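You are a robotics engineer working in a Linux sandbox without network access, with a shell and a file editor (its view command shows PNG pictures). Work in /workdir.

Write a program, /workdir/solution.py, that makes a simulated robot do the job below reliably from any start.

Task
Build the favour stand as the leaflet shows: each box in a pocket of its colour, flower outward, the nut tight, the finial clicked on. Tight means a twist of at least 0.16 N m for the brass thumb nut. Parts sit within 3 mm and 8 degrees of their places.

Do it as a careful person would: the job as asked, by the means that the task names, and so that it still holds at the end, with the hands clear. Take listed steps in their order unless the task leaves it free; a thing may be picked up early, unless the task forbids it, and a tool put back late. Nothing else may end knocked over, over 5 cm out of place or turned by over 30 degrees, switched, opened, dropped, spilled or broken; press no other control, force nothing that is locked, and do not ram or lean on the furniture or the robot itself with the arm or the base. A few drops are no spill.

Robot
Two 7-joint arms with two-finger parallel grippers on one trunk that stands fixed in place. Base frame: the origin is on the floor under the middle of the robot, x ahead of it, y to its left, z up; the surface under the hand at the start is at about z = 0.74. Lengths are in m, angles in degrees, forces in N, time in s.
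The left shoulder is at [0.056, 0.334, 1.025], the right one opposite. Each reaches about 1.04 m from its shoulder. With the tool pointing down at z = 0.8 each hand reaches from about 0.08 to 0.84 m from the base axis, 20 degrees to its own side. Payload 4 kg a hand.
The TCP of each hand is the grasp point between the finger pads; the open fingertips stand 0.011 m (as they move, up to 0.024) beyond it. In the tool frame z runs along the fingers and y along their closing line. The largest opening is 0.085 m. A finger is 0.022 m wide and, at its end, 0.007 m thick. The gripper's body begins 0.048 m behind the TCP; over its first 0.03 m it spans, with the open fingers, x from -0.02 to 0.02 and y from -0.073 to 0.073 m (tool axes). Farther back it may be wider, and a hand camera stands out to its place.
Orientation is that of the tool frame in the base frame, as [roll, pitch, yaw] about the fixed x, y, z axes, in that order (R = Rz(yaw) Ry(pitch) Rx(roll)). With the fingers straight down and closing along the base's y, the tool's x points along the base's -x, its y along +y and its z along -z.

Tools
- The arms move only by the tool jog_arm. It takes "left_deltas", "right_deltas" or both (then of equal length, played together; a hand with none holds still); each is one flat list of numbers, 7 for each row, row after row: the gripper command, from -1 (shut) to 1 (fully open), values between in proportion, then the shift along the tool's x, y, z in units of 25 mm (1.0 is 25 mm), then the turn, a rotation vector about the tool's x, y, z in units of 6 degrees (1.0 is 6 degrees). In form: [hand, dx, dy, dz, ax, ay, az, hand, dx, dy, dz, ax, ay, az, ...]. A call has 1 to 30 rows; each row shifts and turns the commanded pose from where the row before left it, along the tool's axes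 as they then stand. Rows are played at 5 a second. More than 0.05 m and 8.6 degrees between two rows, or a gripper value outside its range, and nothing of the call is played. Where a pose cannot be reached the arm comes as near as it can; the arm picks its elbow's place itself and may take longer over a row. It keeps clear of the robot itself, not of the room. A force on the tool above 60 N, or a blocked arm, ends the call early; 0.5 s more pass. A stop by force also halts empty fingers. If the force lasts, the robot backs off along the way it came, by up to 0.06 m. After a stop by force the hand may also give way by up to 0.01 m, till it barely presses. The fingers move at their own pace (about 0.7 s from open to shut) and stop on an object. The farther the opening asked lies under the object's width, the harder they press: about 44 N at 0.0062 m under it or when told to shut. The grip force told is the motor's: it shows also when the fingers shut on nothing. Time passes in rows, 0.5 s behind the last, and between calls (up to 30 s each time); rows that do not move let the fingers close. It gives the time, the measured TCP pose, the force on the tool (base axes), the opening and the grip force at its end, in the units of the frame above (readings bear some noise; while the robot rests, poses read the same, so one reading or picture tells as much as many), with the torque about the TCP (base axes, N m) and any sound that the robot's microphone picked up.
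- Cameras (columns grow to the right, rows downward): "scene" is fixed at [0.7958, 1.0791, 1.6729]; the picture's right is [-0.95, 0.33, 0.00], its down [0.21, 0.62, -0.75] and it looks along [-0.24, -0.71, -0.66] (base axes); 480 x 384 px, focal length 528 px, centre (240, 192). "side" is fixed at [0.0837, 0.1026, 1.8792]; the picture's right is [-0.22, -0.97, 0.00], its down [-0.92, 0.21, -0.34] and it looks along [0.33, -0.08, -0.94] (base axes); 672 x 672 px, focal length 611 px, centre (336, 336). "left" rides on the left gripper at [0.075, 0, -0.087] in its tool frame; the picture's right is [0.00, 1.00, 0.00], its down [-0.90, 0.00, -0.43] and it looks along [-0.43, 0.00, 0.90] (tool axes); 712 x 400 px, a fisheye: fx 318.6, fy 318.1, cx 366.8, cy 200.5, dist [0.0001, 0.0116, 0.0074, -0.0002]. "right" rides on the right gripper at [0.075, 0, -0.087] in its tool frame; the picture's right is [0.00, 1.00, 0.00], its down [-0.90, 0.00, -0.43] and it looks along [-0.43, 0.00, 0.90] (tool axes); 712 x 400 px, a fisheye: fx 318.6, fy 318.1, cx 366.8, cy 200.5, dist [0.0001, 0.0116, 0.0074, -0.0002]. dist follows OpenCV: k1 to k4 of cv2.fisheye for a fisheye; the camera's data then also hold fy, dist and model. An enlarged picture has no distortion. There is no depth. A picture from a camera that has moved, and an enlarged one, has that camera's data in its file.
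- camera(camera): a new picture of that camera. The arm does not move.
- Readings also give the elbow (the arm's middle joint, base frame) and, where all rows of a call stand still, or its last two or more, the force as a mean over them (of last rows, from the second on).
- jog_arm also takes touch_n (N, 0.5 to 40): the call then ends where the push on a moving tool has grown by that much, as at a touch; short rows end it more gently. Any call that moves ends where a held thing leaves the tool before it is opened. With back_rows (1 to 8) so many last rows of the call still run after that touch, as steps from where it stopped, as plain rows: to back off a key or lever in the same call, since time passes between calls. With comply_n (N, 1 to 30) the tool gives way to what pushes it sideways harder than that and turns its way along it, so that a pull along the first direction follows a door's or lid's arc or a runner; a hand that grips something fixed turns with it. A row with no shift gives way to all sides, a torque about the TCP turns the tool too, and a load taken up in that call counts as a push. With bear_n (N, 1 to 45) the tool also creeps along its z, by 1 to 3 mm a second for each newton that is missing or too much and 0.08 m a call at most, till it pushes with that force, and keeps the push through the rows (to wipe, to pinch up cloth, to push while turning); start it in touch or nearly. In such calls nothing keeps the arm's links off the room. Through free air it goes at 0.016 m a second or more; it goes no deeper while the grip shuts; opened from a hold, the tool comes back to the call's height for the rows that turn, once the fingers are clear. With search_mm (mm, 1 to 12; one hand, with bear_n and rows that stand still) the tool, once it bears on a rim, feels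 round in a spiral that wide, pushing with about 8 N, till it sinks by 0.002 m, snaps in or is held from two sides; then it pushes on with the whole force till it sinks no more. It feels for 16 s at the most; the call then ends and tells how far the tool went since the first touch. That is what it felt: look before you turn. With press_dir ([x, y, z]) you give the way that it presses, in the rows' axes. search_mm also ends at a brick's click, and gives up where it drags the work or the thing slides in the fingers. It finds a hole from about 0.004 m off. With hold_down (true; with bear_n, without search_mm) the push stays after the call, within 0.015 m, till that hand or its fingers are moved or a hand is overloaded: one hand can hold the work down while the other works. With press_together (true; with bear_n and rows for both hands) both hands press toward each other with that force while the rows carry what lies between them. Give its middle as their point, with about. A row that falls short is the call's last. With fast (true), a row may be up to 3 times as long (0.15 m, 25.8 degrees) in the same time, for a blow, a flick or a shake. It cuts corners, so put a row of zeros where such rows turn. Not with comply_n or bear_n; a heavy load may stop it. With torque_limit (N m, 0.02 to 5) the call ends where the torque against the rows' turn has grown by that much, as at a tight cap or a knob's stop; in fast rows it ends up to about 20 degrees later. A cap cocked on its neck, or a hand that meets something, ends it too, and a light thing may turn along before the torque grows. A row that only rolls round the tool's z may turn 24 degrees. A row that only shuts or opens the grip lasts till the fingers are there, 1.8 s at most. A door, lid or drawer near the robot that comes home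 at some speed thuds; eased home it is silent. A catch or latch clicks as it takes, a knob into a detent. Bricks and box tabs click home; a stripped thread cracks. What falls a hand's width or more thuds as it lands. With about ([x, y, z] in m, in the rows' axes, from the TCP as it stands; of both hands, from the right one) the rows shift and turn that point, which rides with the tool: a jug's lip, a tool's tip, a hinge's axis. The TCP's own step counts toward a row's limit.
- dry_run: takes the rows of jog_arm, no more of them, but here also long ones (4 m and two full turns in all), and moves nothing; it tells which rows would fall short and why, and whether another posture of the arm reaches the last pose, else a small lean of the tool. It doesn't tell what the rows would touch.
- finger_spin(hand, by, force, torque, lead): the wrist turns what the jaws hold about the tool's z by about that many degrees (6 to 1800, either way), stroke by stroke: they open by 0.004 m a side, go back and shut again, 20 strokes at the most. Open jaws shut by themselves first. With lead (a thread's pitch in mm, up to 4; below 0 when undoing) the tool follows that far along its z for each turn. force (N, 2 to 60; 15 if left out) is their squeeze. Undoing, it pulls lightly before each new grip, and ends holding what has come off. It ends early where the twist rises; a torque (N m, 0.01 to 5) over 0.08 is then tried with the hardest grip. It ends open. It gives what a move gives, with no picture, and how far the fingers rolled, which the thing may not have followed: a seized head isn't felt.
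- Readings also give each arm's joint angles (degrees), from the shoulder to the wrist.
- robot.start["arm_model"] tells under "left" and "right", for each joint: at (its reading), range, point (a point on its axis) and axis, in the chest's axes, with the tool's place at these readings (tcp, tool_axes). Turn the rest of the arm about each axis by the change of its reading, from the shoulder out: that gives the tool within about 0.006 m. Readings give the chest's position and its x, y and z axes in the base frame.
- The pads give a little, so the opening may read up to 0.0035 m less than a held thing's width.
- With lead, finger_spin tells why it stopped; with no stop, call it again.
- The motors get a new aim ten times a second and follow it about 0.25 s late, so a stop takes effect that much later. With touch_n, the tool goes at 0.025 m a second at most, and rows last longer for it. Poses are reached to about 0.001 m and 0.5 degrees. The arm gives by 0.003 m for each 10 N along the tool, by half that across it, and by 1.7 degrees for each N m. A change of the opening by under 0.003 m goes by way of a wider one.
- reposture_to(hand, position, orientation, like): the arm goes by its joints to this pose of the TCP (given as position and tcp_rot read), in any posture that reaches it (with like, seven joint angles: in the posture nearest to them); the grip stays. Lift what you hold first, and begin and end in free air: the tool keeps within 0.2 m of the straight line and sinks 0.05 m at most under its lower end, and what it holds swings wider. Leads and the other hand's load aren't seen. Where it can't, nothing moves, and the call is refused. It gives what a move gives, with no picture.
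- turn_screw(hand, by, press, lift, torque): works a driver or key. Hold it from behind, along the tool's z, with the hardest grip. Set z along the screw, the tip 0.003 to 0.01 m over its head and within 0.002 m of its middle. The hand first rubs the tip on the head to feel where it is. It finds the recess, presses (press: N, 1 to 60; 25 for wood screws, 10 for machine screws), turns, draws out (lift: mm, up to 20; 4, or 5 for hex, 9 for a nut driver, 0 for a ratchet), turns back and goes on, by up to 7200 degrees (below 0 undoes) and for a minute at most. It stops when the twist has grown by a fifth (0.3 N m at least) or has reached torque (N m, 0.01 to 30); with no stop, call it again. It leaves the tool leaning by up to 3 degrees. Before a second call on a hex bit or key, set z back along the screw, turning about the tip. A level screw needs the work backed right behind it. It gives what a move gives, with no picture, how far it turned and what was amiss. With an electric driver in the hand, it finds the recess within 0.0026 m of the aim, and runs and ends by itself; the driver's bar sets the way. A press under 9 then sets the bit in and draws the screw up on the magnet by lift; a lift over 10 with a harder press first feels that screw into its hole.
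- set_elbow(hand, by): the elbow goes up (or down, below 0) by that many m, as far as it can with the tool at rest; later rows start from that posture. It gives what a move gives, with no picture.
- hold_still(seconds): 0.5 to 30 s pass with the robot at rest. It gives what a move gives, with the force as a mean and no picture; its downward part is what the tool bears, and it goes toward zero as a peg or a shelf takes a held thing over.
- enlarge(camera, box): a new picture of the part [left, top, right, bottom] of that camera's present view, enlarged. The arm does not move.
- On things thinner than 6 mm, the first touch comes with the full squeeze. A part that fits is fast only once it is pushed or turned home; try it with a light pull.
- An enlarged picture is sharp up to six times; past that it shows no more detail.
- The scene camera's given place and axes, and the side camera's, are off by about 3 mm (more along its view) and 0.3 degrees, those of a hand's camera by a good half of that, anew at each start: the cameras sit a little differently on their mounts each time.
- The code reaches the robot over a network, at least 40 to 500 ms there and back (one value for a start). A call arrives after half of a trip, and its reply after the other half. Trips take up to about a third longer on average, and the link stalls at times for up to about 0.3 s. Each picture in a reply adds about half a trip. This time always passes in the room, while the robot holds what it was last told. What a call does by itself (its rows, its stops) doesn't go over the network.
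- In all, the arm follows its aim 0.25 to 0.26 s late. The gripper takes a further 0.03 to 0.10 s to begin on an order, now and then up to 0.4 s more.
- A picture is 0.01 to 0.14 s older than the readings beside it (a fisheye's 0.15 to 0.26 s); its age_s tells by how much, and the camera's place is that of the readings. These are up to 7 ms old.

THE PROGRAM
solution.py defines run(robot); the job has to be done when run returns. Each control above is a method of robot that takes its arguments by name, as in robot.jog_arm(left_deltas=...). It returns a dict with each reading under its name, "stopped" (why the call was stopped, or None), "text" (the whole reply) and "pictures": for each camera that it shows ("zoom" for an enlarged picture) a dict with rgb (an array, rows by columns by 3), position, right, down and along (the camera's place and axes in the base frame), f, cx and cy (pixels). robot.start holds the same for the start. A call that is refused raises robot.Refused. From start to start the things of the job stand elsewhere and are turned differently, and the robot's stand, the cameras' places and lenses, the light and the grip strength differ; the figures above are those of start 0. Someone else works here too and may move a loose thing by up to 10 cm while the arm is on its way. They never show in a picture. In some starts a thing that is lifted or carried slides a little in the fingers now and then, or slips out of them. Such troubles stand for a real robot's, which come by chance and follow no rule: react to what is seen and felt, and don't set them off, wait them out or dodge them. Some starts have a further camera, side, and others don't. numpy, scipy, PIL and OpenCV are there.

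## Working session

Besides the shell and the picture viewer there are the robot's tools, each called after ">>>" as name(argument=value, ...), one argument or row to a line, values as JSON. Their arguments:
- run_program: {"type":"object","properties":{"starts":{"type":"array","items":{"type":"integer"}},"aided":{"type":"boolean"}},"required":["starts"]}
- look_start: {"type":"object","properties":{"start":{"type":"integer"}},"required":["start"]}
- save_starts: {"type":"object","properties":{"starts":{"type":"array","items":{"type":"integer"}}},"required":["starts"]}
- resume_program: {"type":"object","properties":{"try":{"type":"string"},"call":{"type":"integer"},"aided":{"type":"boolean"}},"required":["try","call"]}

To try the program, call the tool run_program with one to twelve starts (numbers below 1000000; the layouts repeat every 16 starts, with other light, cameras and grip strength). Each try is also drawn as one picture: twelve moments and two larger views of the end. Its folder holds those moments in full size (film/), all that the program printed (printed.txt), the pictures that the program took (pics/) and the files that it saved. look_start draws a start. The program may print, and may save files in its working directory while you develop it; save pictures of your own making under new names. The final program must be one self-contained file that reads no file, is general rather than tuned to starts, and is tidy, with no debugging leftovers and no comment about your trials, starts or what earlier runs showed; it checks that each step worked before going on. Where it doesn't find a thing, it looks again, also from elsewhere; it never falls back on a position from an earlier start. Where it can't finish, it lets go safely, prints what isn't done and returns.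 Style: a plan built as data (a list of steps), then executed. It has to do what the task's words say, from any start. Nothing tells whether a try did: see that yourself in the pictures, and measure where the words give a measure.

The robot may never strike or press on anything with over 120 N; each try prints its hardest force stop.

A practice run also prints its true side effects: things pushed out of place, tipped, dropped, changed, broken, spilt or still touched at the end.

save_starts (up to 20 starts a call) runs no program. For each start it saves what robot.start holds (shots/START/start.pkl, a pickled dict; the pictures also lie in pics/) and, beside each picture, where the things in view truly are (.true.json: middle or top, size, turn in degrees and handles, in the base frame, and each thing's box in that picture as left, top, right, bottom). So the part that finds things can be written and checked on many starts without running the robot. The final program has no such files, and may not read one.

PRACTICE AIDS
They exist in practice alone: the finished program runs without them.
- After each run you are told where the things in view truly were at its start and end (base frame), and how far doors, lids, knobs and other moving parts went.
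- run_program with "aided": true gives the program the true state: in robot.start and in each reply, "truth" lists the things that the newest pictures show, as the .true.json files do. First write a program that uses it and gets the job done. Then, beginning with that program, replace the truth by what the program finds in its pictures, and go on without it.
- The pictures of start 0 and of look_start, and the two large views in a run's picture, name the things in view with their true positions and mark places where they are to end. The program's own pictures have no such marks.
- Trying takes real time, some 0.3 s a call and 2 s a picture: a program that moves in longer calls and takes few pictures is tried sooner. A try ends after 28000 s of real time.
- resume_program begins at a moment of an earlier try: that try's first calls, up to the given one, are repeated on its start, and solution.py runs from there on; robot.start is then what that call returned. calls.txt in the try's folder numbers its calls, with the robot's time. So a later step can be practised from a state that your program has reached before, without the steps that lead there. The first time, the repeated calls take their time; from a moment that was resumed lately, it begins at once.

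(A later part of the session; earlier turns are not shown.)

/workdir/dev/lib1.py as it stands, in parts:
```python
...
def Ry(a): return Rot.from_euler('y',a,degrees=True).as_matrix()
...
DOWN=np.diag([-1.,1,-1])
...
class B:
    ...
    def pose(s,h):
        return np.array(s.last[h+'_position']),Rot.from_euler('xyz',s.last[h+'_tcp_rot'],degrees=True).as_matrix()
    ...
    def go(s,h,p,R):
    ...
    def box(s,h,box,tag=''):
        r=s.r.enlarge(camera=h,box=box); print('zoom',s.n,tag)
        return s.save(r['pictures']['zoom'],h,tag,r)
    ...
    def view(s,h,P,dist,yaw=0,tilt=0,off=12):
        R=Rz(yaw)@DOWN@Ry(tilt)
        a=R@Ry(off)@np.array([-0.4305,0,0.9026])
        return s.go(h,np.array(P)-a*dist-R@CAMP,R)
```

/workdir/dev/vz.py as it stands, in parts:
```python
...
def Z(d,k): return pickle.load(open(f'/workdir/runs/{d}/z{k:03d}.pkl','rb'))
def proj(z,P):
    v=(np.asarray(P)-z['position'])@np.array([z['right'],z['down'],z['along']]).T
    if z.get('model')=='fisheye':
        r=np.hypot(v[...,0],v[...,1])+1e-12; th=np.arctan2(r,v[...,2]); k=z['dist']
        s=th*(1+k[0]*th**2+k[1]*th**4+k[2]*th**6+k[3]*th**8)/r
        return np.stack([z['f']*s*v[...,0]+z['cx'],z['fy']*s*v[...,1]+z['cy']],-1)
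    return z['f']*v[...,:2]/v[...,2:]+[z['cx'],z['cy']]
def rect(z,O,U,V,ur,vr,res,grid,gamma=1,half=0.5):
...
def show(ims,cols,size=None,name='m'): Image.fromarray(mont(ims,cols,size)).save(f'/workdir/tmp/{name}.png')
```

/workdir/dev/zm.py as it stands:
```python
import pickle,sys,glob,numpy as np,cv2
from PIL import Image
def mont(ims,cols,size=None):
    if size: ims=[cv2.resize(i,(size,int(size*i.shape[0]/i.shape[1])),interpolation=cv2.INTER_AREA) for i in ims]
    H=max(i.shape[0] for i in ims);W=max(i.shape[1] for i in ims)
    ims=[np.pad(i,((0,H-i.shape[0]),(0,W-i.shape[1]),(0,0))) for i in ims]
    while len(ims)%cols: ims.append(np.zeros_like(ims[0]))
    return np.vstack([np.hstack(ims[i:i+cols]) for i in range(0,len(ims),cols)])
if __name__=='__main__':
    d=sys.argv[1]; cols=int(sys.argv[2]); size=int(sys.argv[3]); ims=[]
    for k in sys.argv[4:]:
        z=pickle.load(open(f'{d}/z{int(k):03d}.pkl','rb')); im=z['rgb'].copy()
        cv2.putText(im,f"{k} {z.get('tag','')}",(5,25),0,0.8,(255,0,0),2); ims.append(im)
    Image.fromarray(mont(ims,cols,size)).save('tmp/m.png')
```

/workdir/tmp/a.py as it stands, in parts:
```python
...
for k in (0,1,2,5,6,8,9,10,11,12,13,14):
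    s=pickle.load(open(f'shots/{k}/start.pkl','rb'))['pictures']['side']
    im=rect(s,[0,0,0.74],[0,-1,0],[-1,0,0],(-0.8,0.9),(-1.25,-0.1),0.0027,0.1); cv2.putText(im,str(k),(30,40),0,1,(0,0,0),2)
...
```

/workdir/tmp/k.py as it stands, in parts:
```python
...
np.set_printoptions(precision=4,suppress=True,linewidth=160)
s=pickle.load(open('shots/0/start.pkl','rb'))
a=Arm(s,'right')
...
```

View /workdir/tmp/m.png

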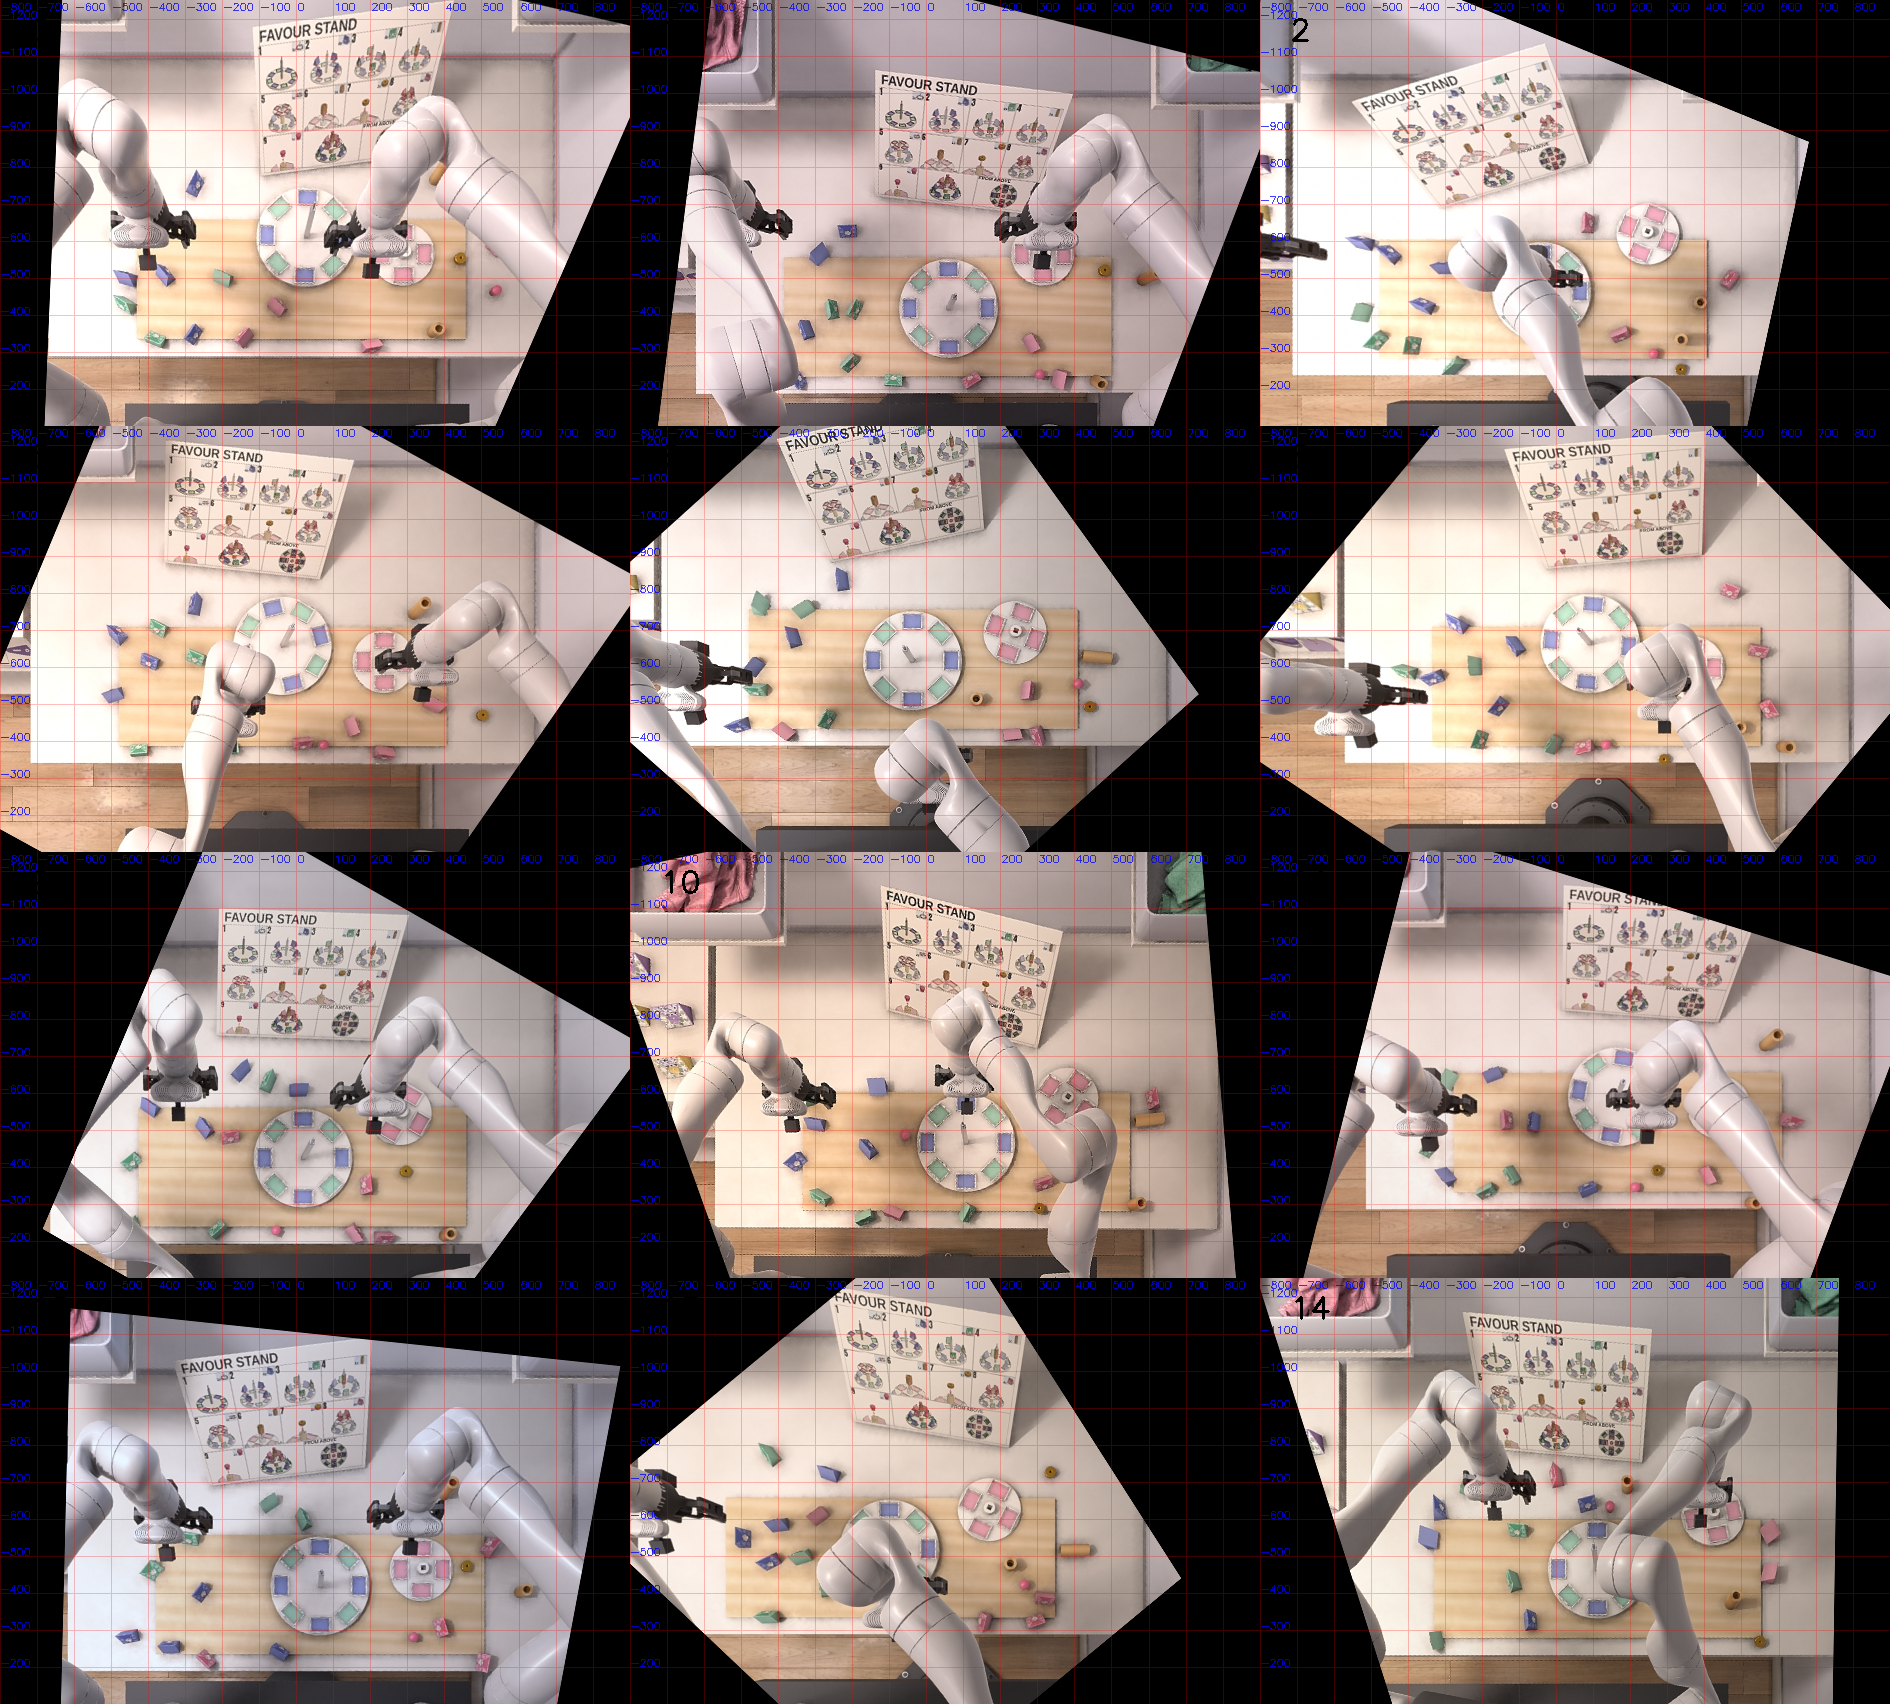

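```bash
cd /workdir; cat dev/lib1.py > solution.py; cat >> solution.py <<'E'
def run(robot):
    b=B(robot)
    for h,y in (('left',0.3),('right',-0.3)):
        b.go(h,[0.5,y,1.15],DOWN@Ry(-40))
        b.box(h,[130,0,600,300],'room')
        b.go(h,[0.5,y*0.5,1.0],DOWN@Ry(-40))
        b.box(h,[130,0,600,300],'room')
        b.go(h,[0.45,y,1.1],DOWN)
E
```

```text
(no output)
```

>>> run_program(
  starts=[0],
)

```text
start 0: the program ran to its end; ended at 31 s after 10 calls; force stops 0; side effects: none; picture: runs/005_start0/film.png
truly, at the start (base frame, m): favour stand base middle [0.602, -0.021, 0.838], turned 88.0 degrees; upper tier middle [0.56, -0.28, 0.761], turned -90.0 degrees; long pillar middle [0.766, -0.37, 0.777], turned -177.0 degrees; short collar middle [0.354, -0.361, 0.768], turned -151.0 degrees; small blue favour box middle [0.501, 0.352, 0.771], turned 40.0 degrees; small mint favour box middle [0.326, 0.378, 0.769], turned 69.0 degrees; small blue favour box middle [0.496, 0.456, 0.767], turned 71.0 degrees; small mint favour box middle [0.496, 0.198, 0.771], turned 66.0 degrees; small blue favour box middle [0.346, 0.279, 0.771], turned -34.0 degrees; small mint favour box middle [0.426, 0.459, 0.767], turned -123.0 degrees; small blue favour box middle [0.745, 0.276, 0.763], turned -27.0 degrees; small mint favour box middle [0.621, 0.486, 0.763], turned -6.0 degrees; small pink favour box middle [0.337, 0.143, 0.771], turned 140.0 degrees; small pink favour box middle [0.419, 0.054, 0.771], turned 46.0 degrees; small pink favour box middle [0.312, -0.195, 0.767], turned -80.0 degrees; small pink favour box middle [0.584, -0.531, 0.763], turned -135.0 degrees
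truly, at the end (base frame, m): favour stand base middle [0.602, -0.021, 0.838], turned 88.0 degrees; upper tier middle [0.56, -0.28, 0.761], turned -90.0 degrees; long pillar middle [0.766, -0.37, 0.777], turned -177.0 degrees; short collar middle [0.354, -0.361, 0.768], turned -151.0 degrees; small blue favour box middle [0.501, 0.352, 0.771], turned 40.0 degrees; small mint favour box middle [0.326, 0.378, 0.769], turned 69.0 degrees; small blue favour box middle [0.496, 0.456, 0.767], turned 71.0 degrees; small mint favour box middle [0.496, 0.198, 0.771], turned 66.0 degrees; small blue favour box middle [0.346, 0.279, 0.771], turned -34.0 degrees; small mint favour box middle [0.426, 0.459, 0.767], turned -123.0 degrees; small blue favour box middle [0.745, 0.276, 0.763], turned -27.0 degrees; small mint favour box middle [0.621, 0.486, 0.763], turned -6.0 degrees; small pink favour box middle [0.337, 0.143, 0.771], turned 140.0 degrees; small pink favour box middle [0.419, 0.054, 0.771], turned 46.0 degrees; small pink favour box middle [0.312, -0.195, 0.767], turned -80.0 degrees; small pink favour box middle [0.584, -0.531, 0.763], turned -135.0 degrees
go [-121.   13. -140.  109.   27.   45.  150.] l t 3.9 real 2.5 err [-0.7 -0.3  0.2] [0. 0. 0.] None [-112.   14. -129.  108.   29.   44.  151.] [-0.3, 0.9, 0.2] 0.0851
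zoom 0 room
go [-13.  14. -59. 122.  70.  40.  85.] l t 9.4 real 2.9 err [-0.3 -0.1  0.5] [-0.1  0.2  0. ] None [-11.  16. -57. 120.  71.  40.  85.] [0.7, -0.5, 1.2] 0.0851
zoom 1 room
go [-39.  17. -58.  85.  14.  87. 160.] l t 14.2 real 2.6 err [ 0.5  0.1 -0.4] [ 0.3 -0.1  0.1] None [-37.  18. -57.  83.  16.  87. 160.] [0.3, -0.3, 0.0] 0.0851
go [-121.   13. -140.  109.   27.   45.  150.] r t 20.4 real 2.8 err [ 0.3  0.4 -0.3] [0.2 0.2 0. ] None [-112.   13. -129.  108.   28.   44.  152.] [-0.7, 0.1, 0.2] 0.0851
zoom 2 room
go [-13.  14. -59. 122.  70.  40.  85.] r t 25.9 real 3.8 err [ 0.3 -0.5 -0.2] [ 0.2 -0.2  0. ] None [-11.  16. -57. 121.  72.  41.  84.] [0.2, 0.0, 0.7] 0.0851
zoom 3 room
go [-39.  17. -58.  85.  14.  87. 160.] r t 30.7 real 2.4 err [0.3 0.1 0.4] [-0.  -0.2 -0.3] None [-37.  18. -58.  83.  16.  87. 160.] [-0.1, -0.3, -0.6] 0.0851
```

```bash
cd /workdir; python3 - <<'E'
import sys; sys.path.insert(0,'dev')
from vz import *
show([Z('005_start0',k)['rgb'] for k in range(4)],2)
E
```

```text
(no output)
```

View /workdir/tmp/m.png

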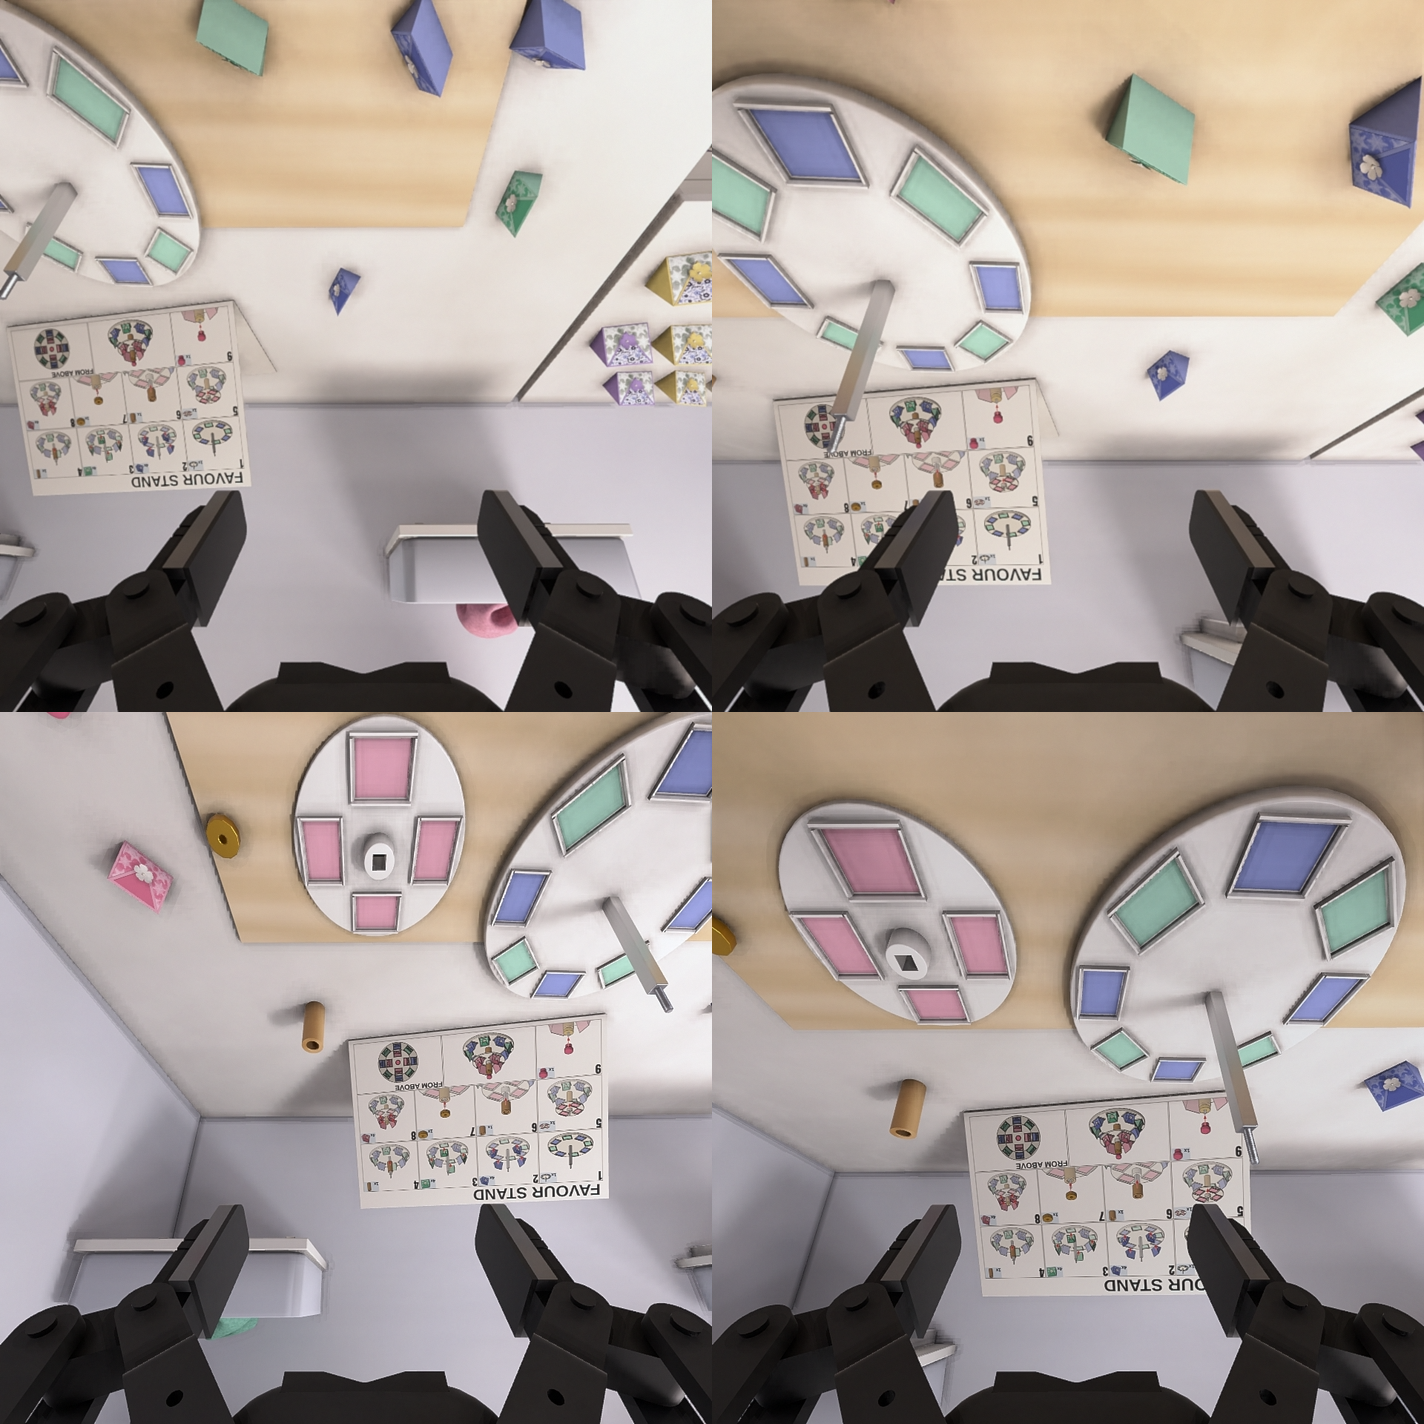

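```bash
cd /workdir; cat >> dev/vz.py <<'E'
def ray(z,uv):
    x=(uv[0]-z['cx'])/z['f']; y=(uv[1]-z['cy'])/z['f']
    d=x*z['right']+y*z['down']+z['along']; return d/np.linalg.norm(d)
def tri(*obs):
    A=0;b=0
    for z,uv in obs:
        d=ray(z,uv); M=np.eye(3)-np.outer(d,d); A=A+M; b=b+M@z['position']
    P=np.linalg.solve(A,b); return P,np.round([np.linalg.norm(proj(z,P)-uv) for z,uv in obs],1)
def onz(z,uv,h):
    d=ray(z,uv); return z['position']+d*(h-z['position'][2])/d[2]
E
python3 - <<'E'
import sys; sys.path.insert(0,'dev')
from vz import *
a,b,c,d=[Z('005_start0',k) for k in range(4)]
S=pickle.load(open('shots/0/start.pkl','rb'))['pictures']['side']
print('leaflet BL',tri((a,(233,300)),(b,(1038-712,376)),(c,(605,1014-712))))
print('leaflet BR',tri((a,(7,326)),(b,(773-712,402)),(c,(348,1040-712)),(d,(963-712,1110-712))))
print('leaflet TL',tri((a,(251,487)),(b,(1051-712,584)),(c,(609,1198-712))))
print('leaflet TR',tri((a,(33,495)),(b,(799-712,584)),(c,(361,1208-712)),(d,(982-712,1296-712))))
print('left shelf inner front',tri((a,(399,524)),(S,(78,107))))
print('left shelf outer front',tri((a,(631,523)),(S,(-300,190))))
print('right shelf inner front',tri((c,(309,1239-712)),(S,(510,27))))
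print('right shelf outer',onz(c,(76,1239-712),1.1))
print('corner',onz(c,(201,1118-712),0.74),onz(d,(835-712,1172-712),0.74),onz(c,(0,888-712),0.74),'table left',onz(a,(515,403),0.74))
print('board',onz(a,(463,227),0.748),onz(c,(240,941-712),0.748))
z=pickle.load(open('runs/002_start0/pics/009_zoom.json'.replace('json','json'),'rb')) if 0 else None
import json
z={k:np.array(v) for k,v in json.load(open('runs/002_start0/pics/009_zoom.json')).items()}
print(onz(z,(341,176),0.748),onz(z,(356,417),0.748),'table near',onz(z,(108,127),0.74))
E
```

```text
leaflet BL (array([0.7756, 0.0982, 0.7389]), array([1.8, 2.7, 1.9]))
leaflet BR (array([ 0.8302, -0.3193,  0.7428]), array([0.8, 1.6, 0.5, 1.4]))
leaflet TL (array([0.9205, 0.1179, 1.0053]), array([0.8, 0.8, 0.1]))
leaflet TR (array([ 0.9763, -0.2976,  1.0045]), array([0. , 0.9, 0.4, 0.6]))
left shelf inner front (array([0.8363, 0.3525, 1.0836]), array([0.5, 0.4]))
left shelf outer front (array([0.828 , 0.7917, 1.1015]), array([108.3,  88.8]))
right shelf inner front (array([ 0.8359, -0.3693,  1.0871]), array([1.5, 1.3]))
right shelf outer [ 0.7549 -0.6103  1.1   ]
corner [ 1.0986 -0.6938  0.74  ] [ 1.0949 -0.6929  0.74  ] [ 0.5999 -0.7023  0.74  ] table left [1.0902 0.6835 0.74  ]
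board [0.6527 0.4293 0.748 ] [ 0.6545 -0.4499  0.748 ]
[ 0.3375 -0.4484  0.748 ] [ 0.6521 -0.4493  0.748 ] table near [ 0.2939 -0.6853  0.74  ]
```

>>> save_starts(
  starts=[16,17,18,19,20,21,22,23,24,25,26,27,28,29,30,31],
)

```text
shots/16: start.pkl, pics/000_scene.true.json, pics/000_right.true.json, pics/000_left.true.json, pics/000_side.true.json
shots/17: start.pkl, pics/000_scene.true.json, pics/000_right.true.json, pics/000_left.true.json, pics/000_side.true.json
shots/18: start.pkl, pics/000_scene.true.json, pics/000_right.true.json, pics/000_left.true.json, pics/000_side.true.json
shots/19: start.pkl, pics/000_scene.true.json, pics/000_right.true.json, pics/000_left.true.json, pics/000_side.true.json
shots/20: start.pkl, pics/000_scene.true.json, pics/000_right.true.json, pics/000_left.true.json, pics/000_side.true.json
shots/21: start.pkl, pics/000_scene.true.json, pics/000_right.true.json, pics/000_left.true.json, pics/000_side.true.json
shots/22: start.pkl, pics/000_scene.true.json, pics/000_right.true.json, pics/000_left.true.json, pics/000_side.true.json
shots/23: start.pkl, pics/000_scene.true.json, pics/000_right.true.json, pics/000_left.true.json, pics/000_side.true.json
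shots/24: start.pkl, pics/000_scene.true.json, pics/000_right.true.json, pics/000_left.true.json, pics/000_side.true.json
shots/25: start.pkl, pics/000_scene.true.json, pics/000_right.true.json, pics/000_left.true.json, pics/000_side.true.json
shots/26: start.pkl, pics/000_scene.true.json, pics/000_right.true.json, pics/000_left.true.json, pics/000_side.true.json
shots/27: start.pkl, pics/000_scene.true.json, pics/000_right.true.json, pics/000_left.true.json, pics/000_side.true.json
shots/28: start.pkl, pics/000_scene.true.json, pics/000_right.true.json, pics/000_left.true.json, pics/000_side.true.json
shots/29: start.pkl, pics/000_scene.true.json, pics/000_right.true.json, pics/000_left.true.json, pics/000_side.true.json
shots/30: start.pkl, pics/000_scene.true.json, pics/000_right.true.json, pics/000_left.true.json, pics/000_side.true.json
shots/31: start.pkl, pics/000_scene.true.json, pics/000_right.true.json, pics/000_left.true.json, pics/000_side.true.json
```

```bash
cd /workdir; cat > tmp/a.py <<'E'
import sys,json,glob; sys.path.insert(0,'dev')
from vz import *
pts={}
W=[]; thumbs=[]
for k in range(32):
    S=pickle.load(open(f'shots/{k}/start.pkl','rb'))
    for h in ('left','right'):
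        z=S['pictures'][h]; f=cv2.GaussianBlur(z['rgb'].astype(np.float32),(0,0),0.8)+8
        ch=np.stack([np.log(f[...,0]/f[...,1]),np.log(f[...,2]/f[...,1])],-1)
        ok=(f.min(2)>110)&(f.max(2)<255); w=np.zeros(2)
        for rad in (0.15,0.1,0.06): w=np.median(ch[ok&(np.linalg.norm(ch-w,axis=2)<rad)],0)
        W.append([*w,np.median(f[ok][:,1]),(z['rgb'].max(2)>=254).mean()])
        if h=='right' and k<32: thumbs.append(z['rgb'])
        for t in json.load(open(f'shots/{k}/pics/000_{h}.true.json'))['things']:
            if 'box' in t and t['name'].split()[0] in('small','long','short'):
                u=proj(z,t['centre']).astype(int)
                if 60<u[0]<650 and 5<u[1]<235:
                    pts.setdefault(t['name'],[]).append((ch[u[1]-4:u[1]+5:2,u[0]-4:u[0]+5:2]-w).reshape(-1,2))
        b=[t for t in json.load(open(f'shots/{k}/pics/000_{h}.true.json'))['things'] if 'base' in t['name']]
        sel=(ch-w)[:230,150:560][::14,::14].reshape(-1,2); pts.setdefault('all',[]).append(sel)
W=np.array(W); print(W.min(0),W.max(0))
im=np.full((800,800,3),255,np.uint8)
for g in np.arange(-0.8,0.81,0.1):
    x=int(400+g*450); cv2.line(im,(x,0),(x,800),(220,)*3); cv2.line(im,(0,x),(800,x),(220,)*3); cv2.putText(im,f'{g:.1f}',(x,12),0,0.4,(0,0,0)); cv2.putText(im,f'{g:.1f}',(0,x),0,0.4,(0,0,0))
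col={'all':(120,120,120),'small blue favour box':(0,0,255),'small mint favour box':(0,170,0),'small pink favour box':(255,0,200),'long pillar':(255,120,0),'short collar':(160,60,0)}
for n in col:
    for p in np.vstack(pts[n]): cv2.circle(im,(int(400+p[0]*450),int(400+p[1]*450)),1,col[n],-1)
T=mont(thumbs,4,250)
show([im,T],2)
E
python3 tmp/a.py
```

```text
[  0.0168  -0.0928 164.622    0.    ] [  0.1431   0.0123 204.6499   0.4084]
```

View /workdir/tmp/m.png

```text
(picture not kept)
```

```bash
cd /workdir; cat > tmp/a.py <<'E'
import sys; sys.path.insert(0,'dev')
from vz import *
d='004_start0'
# white per picture
for k in (0,1,4,10,14,17,19,22,25,27,36):
    z=Z(d,k); f=z['rgb'].astype(np.float32)+8
    ch=np.stack([np.log(f[...,0]/f[...,1]),np.log(f[...,2]/f[...,1])],-1); ok=(f.min(2)>110); w=np.array([0.03,0.02])
    try:
        for rad in (0.1,0.06): w=np.median(ch[ok&(np.linalg.norm(ch-w,axis=2)<rad)],0)
    except: pass
    print(k,w,np.median(f[...,1]))
ims=[]
a=np.radians(88-90); U=np.array([np.cos(a),np.sin(a),0]); V=np.array([-np.sin(a),np.cos(a),0])
for k in (10,11,12):
    ims.append(rect(Z(d,k),[0.602,-0.021,0.760],V,U,(-0.032,0.032),(-0.135,-0.074),0.0001,0.005))
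show(ims,3)
E
python3 tmp/a.py 2>&1 | grep -v Warn
```

```text
0 [0.0315 0.    ] 195.0
1 [0.0319 0.    ] 194.0
4 [0.0309 0.    ] 173.0
10 [0.0331 0.0048] 170.0
14 [ 0.0417 -0.005 ] 165.0
17 [ 0.0507 -0.0112] 162.0
19 [0.0547 0.0061] 154.0
22 [0.0493 0.    ] 165.0
25 [ 0.0455 -0.0059] 152.0
27 [ 0.0513 -0.0059] 158.0
36 [0.0434 0.    ] 79.0
```

View /workdir/tmp/m.png

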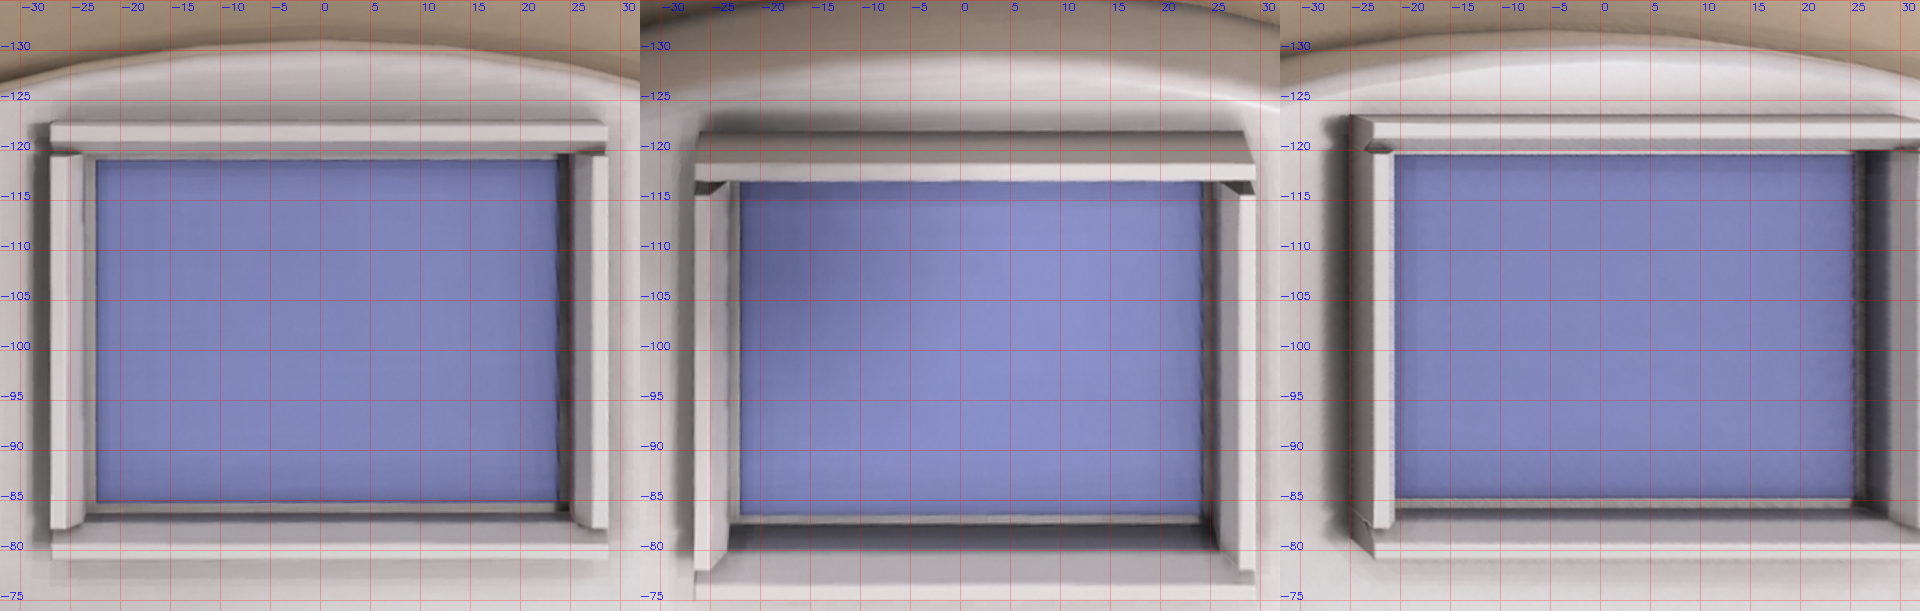

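```bash
cd /workdir; cat > dev/eng.py <<'E'
import numpy as np, cv2
from scipy.spatial.transform import Rotation
def unit(v): return v/(np.linalg.norm(v,axis=-1,keepdims=True)+1e-12)
def frame(position=(0,0,0),rotation=None):
    T=np.eye(4); T[:3,3]=position
    if rotation is not None: T[:3,:3]=rotation
    return T
def turn(axis,deg): return frame(rotation=Rotation.from_euler(axis,deg,degrees=True).as_matrix())
def apply(T,P): return np.asarray(P)@T[:3,:3].T+T[:3,3]
def nudge(T,d):
    return frame(T[:3,3]+d[:3],Rotation.from_rotvec(d[3:]).as_matrix()@T[:3,:3])
def ramp(x,a,b): return np.clip((x-a)/(b-a),0,1)
class View:
    def __init__(s,pic,white,mount=np.eye(4)):
        s.pic=pic; s.rgb=pic['rgb']; s.f=pic['f']
        U,_,Vt=np.linalg.svd(np.array([pic['right'],pic['down'],pic['along']]).T)
        s.given=frame(pic['position'],U@Vt); s.pose=s.given@mount
        s.tone=np.log(cv2.GaussianBlur(s.rgb.astype(np.float32),(0,0),0.8)+8)
        s.a=s.tone[...,0]-s.tone[...,1]-np.float32(white[0]); s.b=s.tone[...,2]-s.tone[...,1]-np.float32(white[1]); s.masks={}
    @property
    def eye(s): return s.pose[:3,3]
    def project(s,P):
        v=(P-s.eye)@s.pose[:3,:3]
        return s.f*v[...,:2]/v[...,2:]+[s.pic['cx'],s.pic['cy']]
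    def sample(s,img,P):
        uv=(s.project(P)-0.5).astype(np.float32)
        return cv2.remap(img,uv[...,0],uv[...,1],cv2.INTER_LINEAR,borderMode=cv2.BORDER_REPLICATE)
    def mask(s,c):
        if c not in s.masks:
            a,b=s.a,s.b
            m={'blue':lambda:ramp(b-0.6*np.abs(a+0.15*b),0.06,0.24),
               'mint':lambda:ramp(-a-np.abs(b-0.38*a),0.04,0.2),
               'pink':lambda:ramp(a-1.2*np.abs(b-0.33*a),0.06,0.24),
               'wood':lambda:ramp(-b,0.19,0.31),
               'brass':lambda:ramp(-b,0.25,0.6),
               'dark':lambda:-s.tone[...,1]*2,'light':lambda:s.tone[...,1]*2,'edge':lambda:a*0}[c]()
            s.masks[c]=m.astype(np.float32)
        return s.masks[c]
K=np.arange(-5,6); K=-K*np.exp(-K**2/12.5); K=K/K[K>0].sum()
def measure(groups,T,view,reach):
    out=[]
    for col,X,Tn,O,*tag in groups:
        X=apply(T,X); R=T[:3,:3]; N=unit(np.cross(Tn@R.T,X-view.eye)); N*=np.sign(np.sum(N*(O@R.T),1))[:,None]
        uv=view.project(X); ok=np.all((uv>4)&(uv<np.array(view.rgb.shape[1::-1])-4),1)
        if ok.sum()<1: continue
        X,N=X[ok],N[ok]
        px=np.linalg.norm(X.mean(0)-view.eye)/view.f; ds=max(reach/15,0.5*px); s=np.arange(-20,21)*ds
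        P=X[:,None]+s[None,:,None]*N[:,None]
        win=lambda v:np.lib.stride_tricks.sliding_window_view(v,11,axis=1)@K
        st=win(view.sample(view.mask(col),P)); g=np.linalg.norm(win(view.sample(view.tone,P)),axis=2)
        E=np.tanh(np.maximum(st,0))+0.5*g/(g+0.3); s=s[5:-5]
        k=np.clip(np.argmax(E*np.exp(-0.5*(s/max(reach,2*px))**2),1),1,len(s)-2); i=np.arange(len(k))
        e0,e1,e2=E[i,k-1],E[i,k],E[i,k+1]
        r=s[k]+ds*np.clip((e2-e0)/(2*np.maximum(2*e1-e0-e2,1e-6)),-1,1)
        out.append((X,N,r,e1,np.asarray(tag[0])[ok] if tag else np.zeros(len(r))))
    return [np.concatenate(v) for v in zip(*out)]
def seg(a,b,n):
    t=(np.arange(n)+0.5)/n; return a+t[:,None]*(b-a),np.tile(unit(b-a),(n,1))
def pocket_edges(eye,cols,rad,z,hx=0.017,hy=0.023,rim=None):
    G=[]
    for i,c in enumerate(cols):
        F=turn('z',360/len(cols)*i)@frame([rad,0,z]); e=apply(np.linalg.inv(F),eye); X=[];Tn=[];O=[];tag=[]
        for j,(o,h,l) in enumerate([((1,0,0),hx,hy),((-1,0,0),hx,hy),((0,1,0),hy,hx),((0,-1,0),hy,hx)]):
            o=np.array(o,float); t=np.cross([0,0,1],o); slope=(e@o-h)/e[2]
            d,u=(0,0) if rim is None else min(rim,key=lambda r:r[0]-slope*r[1])
            m=o*(h+d)+[0,0,u]; x,tn=seg(m-t*l*0.7,m+t*l*0.7,6)
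            X.append(apply(F,x));Tn.append(tn@F[:3,:3].T);O.append(np.tile(F[:3,:3]@o,(6,1)));tag+= [[j,slope]]*6
        G.append((c,np.vstack(X),np.vstack(Tn),np.vstack(O),np.array(tag)))
    return G
E
cat > tmp/a.py <<'E'
import sys; sys.path.insert(0,'dev')
from vz import *; from eng import *
d='004_start0'; ks=[0,1,2,3,4,5,8,10,11,12]
V=[View(Z(d,k),[0.04,0]) for k in ks]
T=frame([0.602,-0.021,0.748])@turn('z',88); M=np.eye(4); g=np.array([0.102,0.017,0.023]); cols=['blue','mint']*4
for it,reach in enumerate([0.004,0.003,0.002,0.001,0.001,0.001,0.001]):
    A=[];B=[];W=[];I=[];ALL=[]
    for n,v in enumerate(V):
        v.pose=v.given@M
        X,N,r,e,tag=measure(pocket_edges(apply(np.linalg.inv(T),v.eye),cols,g[0],0.012,g[1],g[2]),T,v,reach)
        ALL.append(np.c_[tag,r/np.maximum(0.2,np.hypot(N[:,0],N[:,1])),e])
        ok=(tag[:,1]<0.15)&(e>0.7); X,N,r,tag=X[ok],N[ok],r[ok],tag[ok]
        R=v.pose[:3,:3]; L=apply(np.linalg.inv(T),X); ang=np.round(np.arctan2(L[:,1],L[:,0])/np.pi*4)*np.pi/4
        er=np.c_[np.cos(ang),np.sin(ang),0*ang]@T[:3,:3].T; h=np.hypot(N[:,0],N[:,1])
        A.append(np.c_[N,np.cross(X-T[:3,3],N),-N@R,-np.cross(X-v.eye,N)@R,(N*er).sum(1),h*(tag[:,0]<2),h*(tag[:,0]>=2)]);B.append(r);I+=[n]*len(r)
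    A=np.vstack(A);B=np.concatenate(B);I=np.array(I); w=1/(1+(B/(0.3*reach))**2)
    H=A.T@(A*w[:,None])/0.0003**2; x=np.linalg.solve(H+np.eye(15)*1e2,A.T@(B*w)/0.0003**2)
    T=nudge(T,x[:6]); M=M@nudge(np.eye(4),x[6:12]); g+=x[12:]
print('T',T[:3,3],Rotation.from_matrix(T[:3,:3]).as_euler('xyz',degrees=True),'\nM',M[:3,3]*1e3,Rotation.from_matrix(M[:3,:3]).as_rotvec(degrees=True),'g',g)
print('sd',np.sqrt(np.diag(np.linalg.inv(H)))*1e3)
for n in range(len(V)):
    a=A[I==n]; b=B[I==n]; print(ks[n],len(b),'rms %.3f'%(np.sqrt(np.median(b**2))*1.48e3),'shift',np.linalg.lstsq(a[:,:2],b,rcond=None)[0]*1e3)
ALL=[]
for v in V:
    X,N,r,e,tag=measure(pocket_edges(apply(np.linalg.inv(T),v.eye),cols,g[0],0.012,g[1],g[2]),T,v,0.006)
    ALL.append(np.c_[tag,r/np.hypot(N[:,0],N[:,1]),e])
ALL=np.vstack(ALL); ALL=ALL[ALL[:,3]>0.8]
for s in np.arange(-0.2,1.3,0.1):
    m=np.abs(ALL[:,1]-s)<0.05
    if m.sum(): print('slope %.2f n %d inset %.2f'%(ALL[m,1].mean(),m.sum(),np.median(ALL[m,2])*1e3))
pickle.dump((T,M),open('tmp/cal0.pkl','wb'))
E
python3 tmp/a.py
```

```text
T [ 0.602  -0.0208  0.7498] [ 0.0502 -0.0661 87.9805] 
M [-0.7649  0.0307 -0.6145] [0.1243 0.0263 0.1136] g [0.1029 0.0169 0.0229]
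sd [0.0208 0.0183 0.085  0.5159 0.5617 0.477  0.1359 0.1595 0.1709 0.4431 0.4195 0.4157 0.0606 0.0241 0.0202]
0 150 rms 0.175 shift [-0.1194 -0.1398]
1 132 rms 0.150 shift [0.0143 0.1286]
2 144 rms 0.250 shift [-0.0503 -0.2458]
3 144 rms 0.200 shift [0.1408 0.1079]
4 114 rms 0.136 shift [0.0343 0.064 ]
5 133 rms 0.124 shift [-0.0856  0.1082]
8 98 rms 0.091 shift [0.0302 0.0781]
10 25 rms 0.151 shift [ 0.031 -0.152]
11 20 rms 0.253 shift [0.1251 0.1833]
12 17 rms 0.132 shift [0.2206 0.092 ]
slope -0.20 n 95 inset -0.14
slope -0.09 n 199 inset -0.05
slope -0.01 n 138 inset 0.08
slope 0.10 n 101 inset 0.19
slope 0.19 n 132 inset 0.30
slope 0.30 n 96 inset 0.30
slope 0.39 n 33 inset 0.04
slope 0.49 n 42 inset -0.20
slope 0.60 n 24 inset -0.69
slope 0.70 n 48 inset -0.92
slope 0.80 n 8 inset -1.58
slope 0.95 n 4 inset -1.69
slope 1.01 n 12 inset -2.76
slope 1.09 n 5 inset -2.16
slope 1.15 n 4 inset -2.49
```

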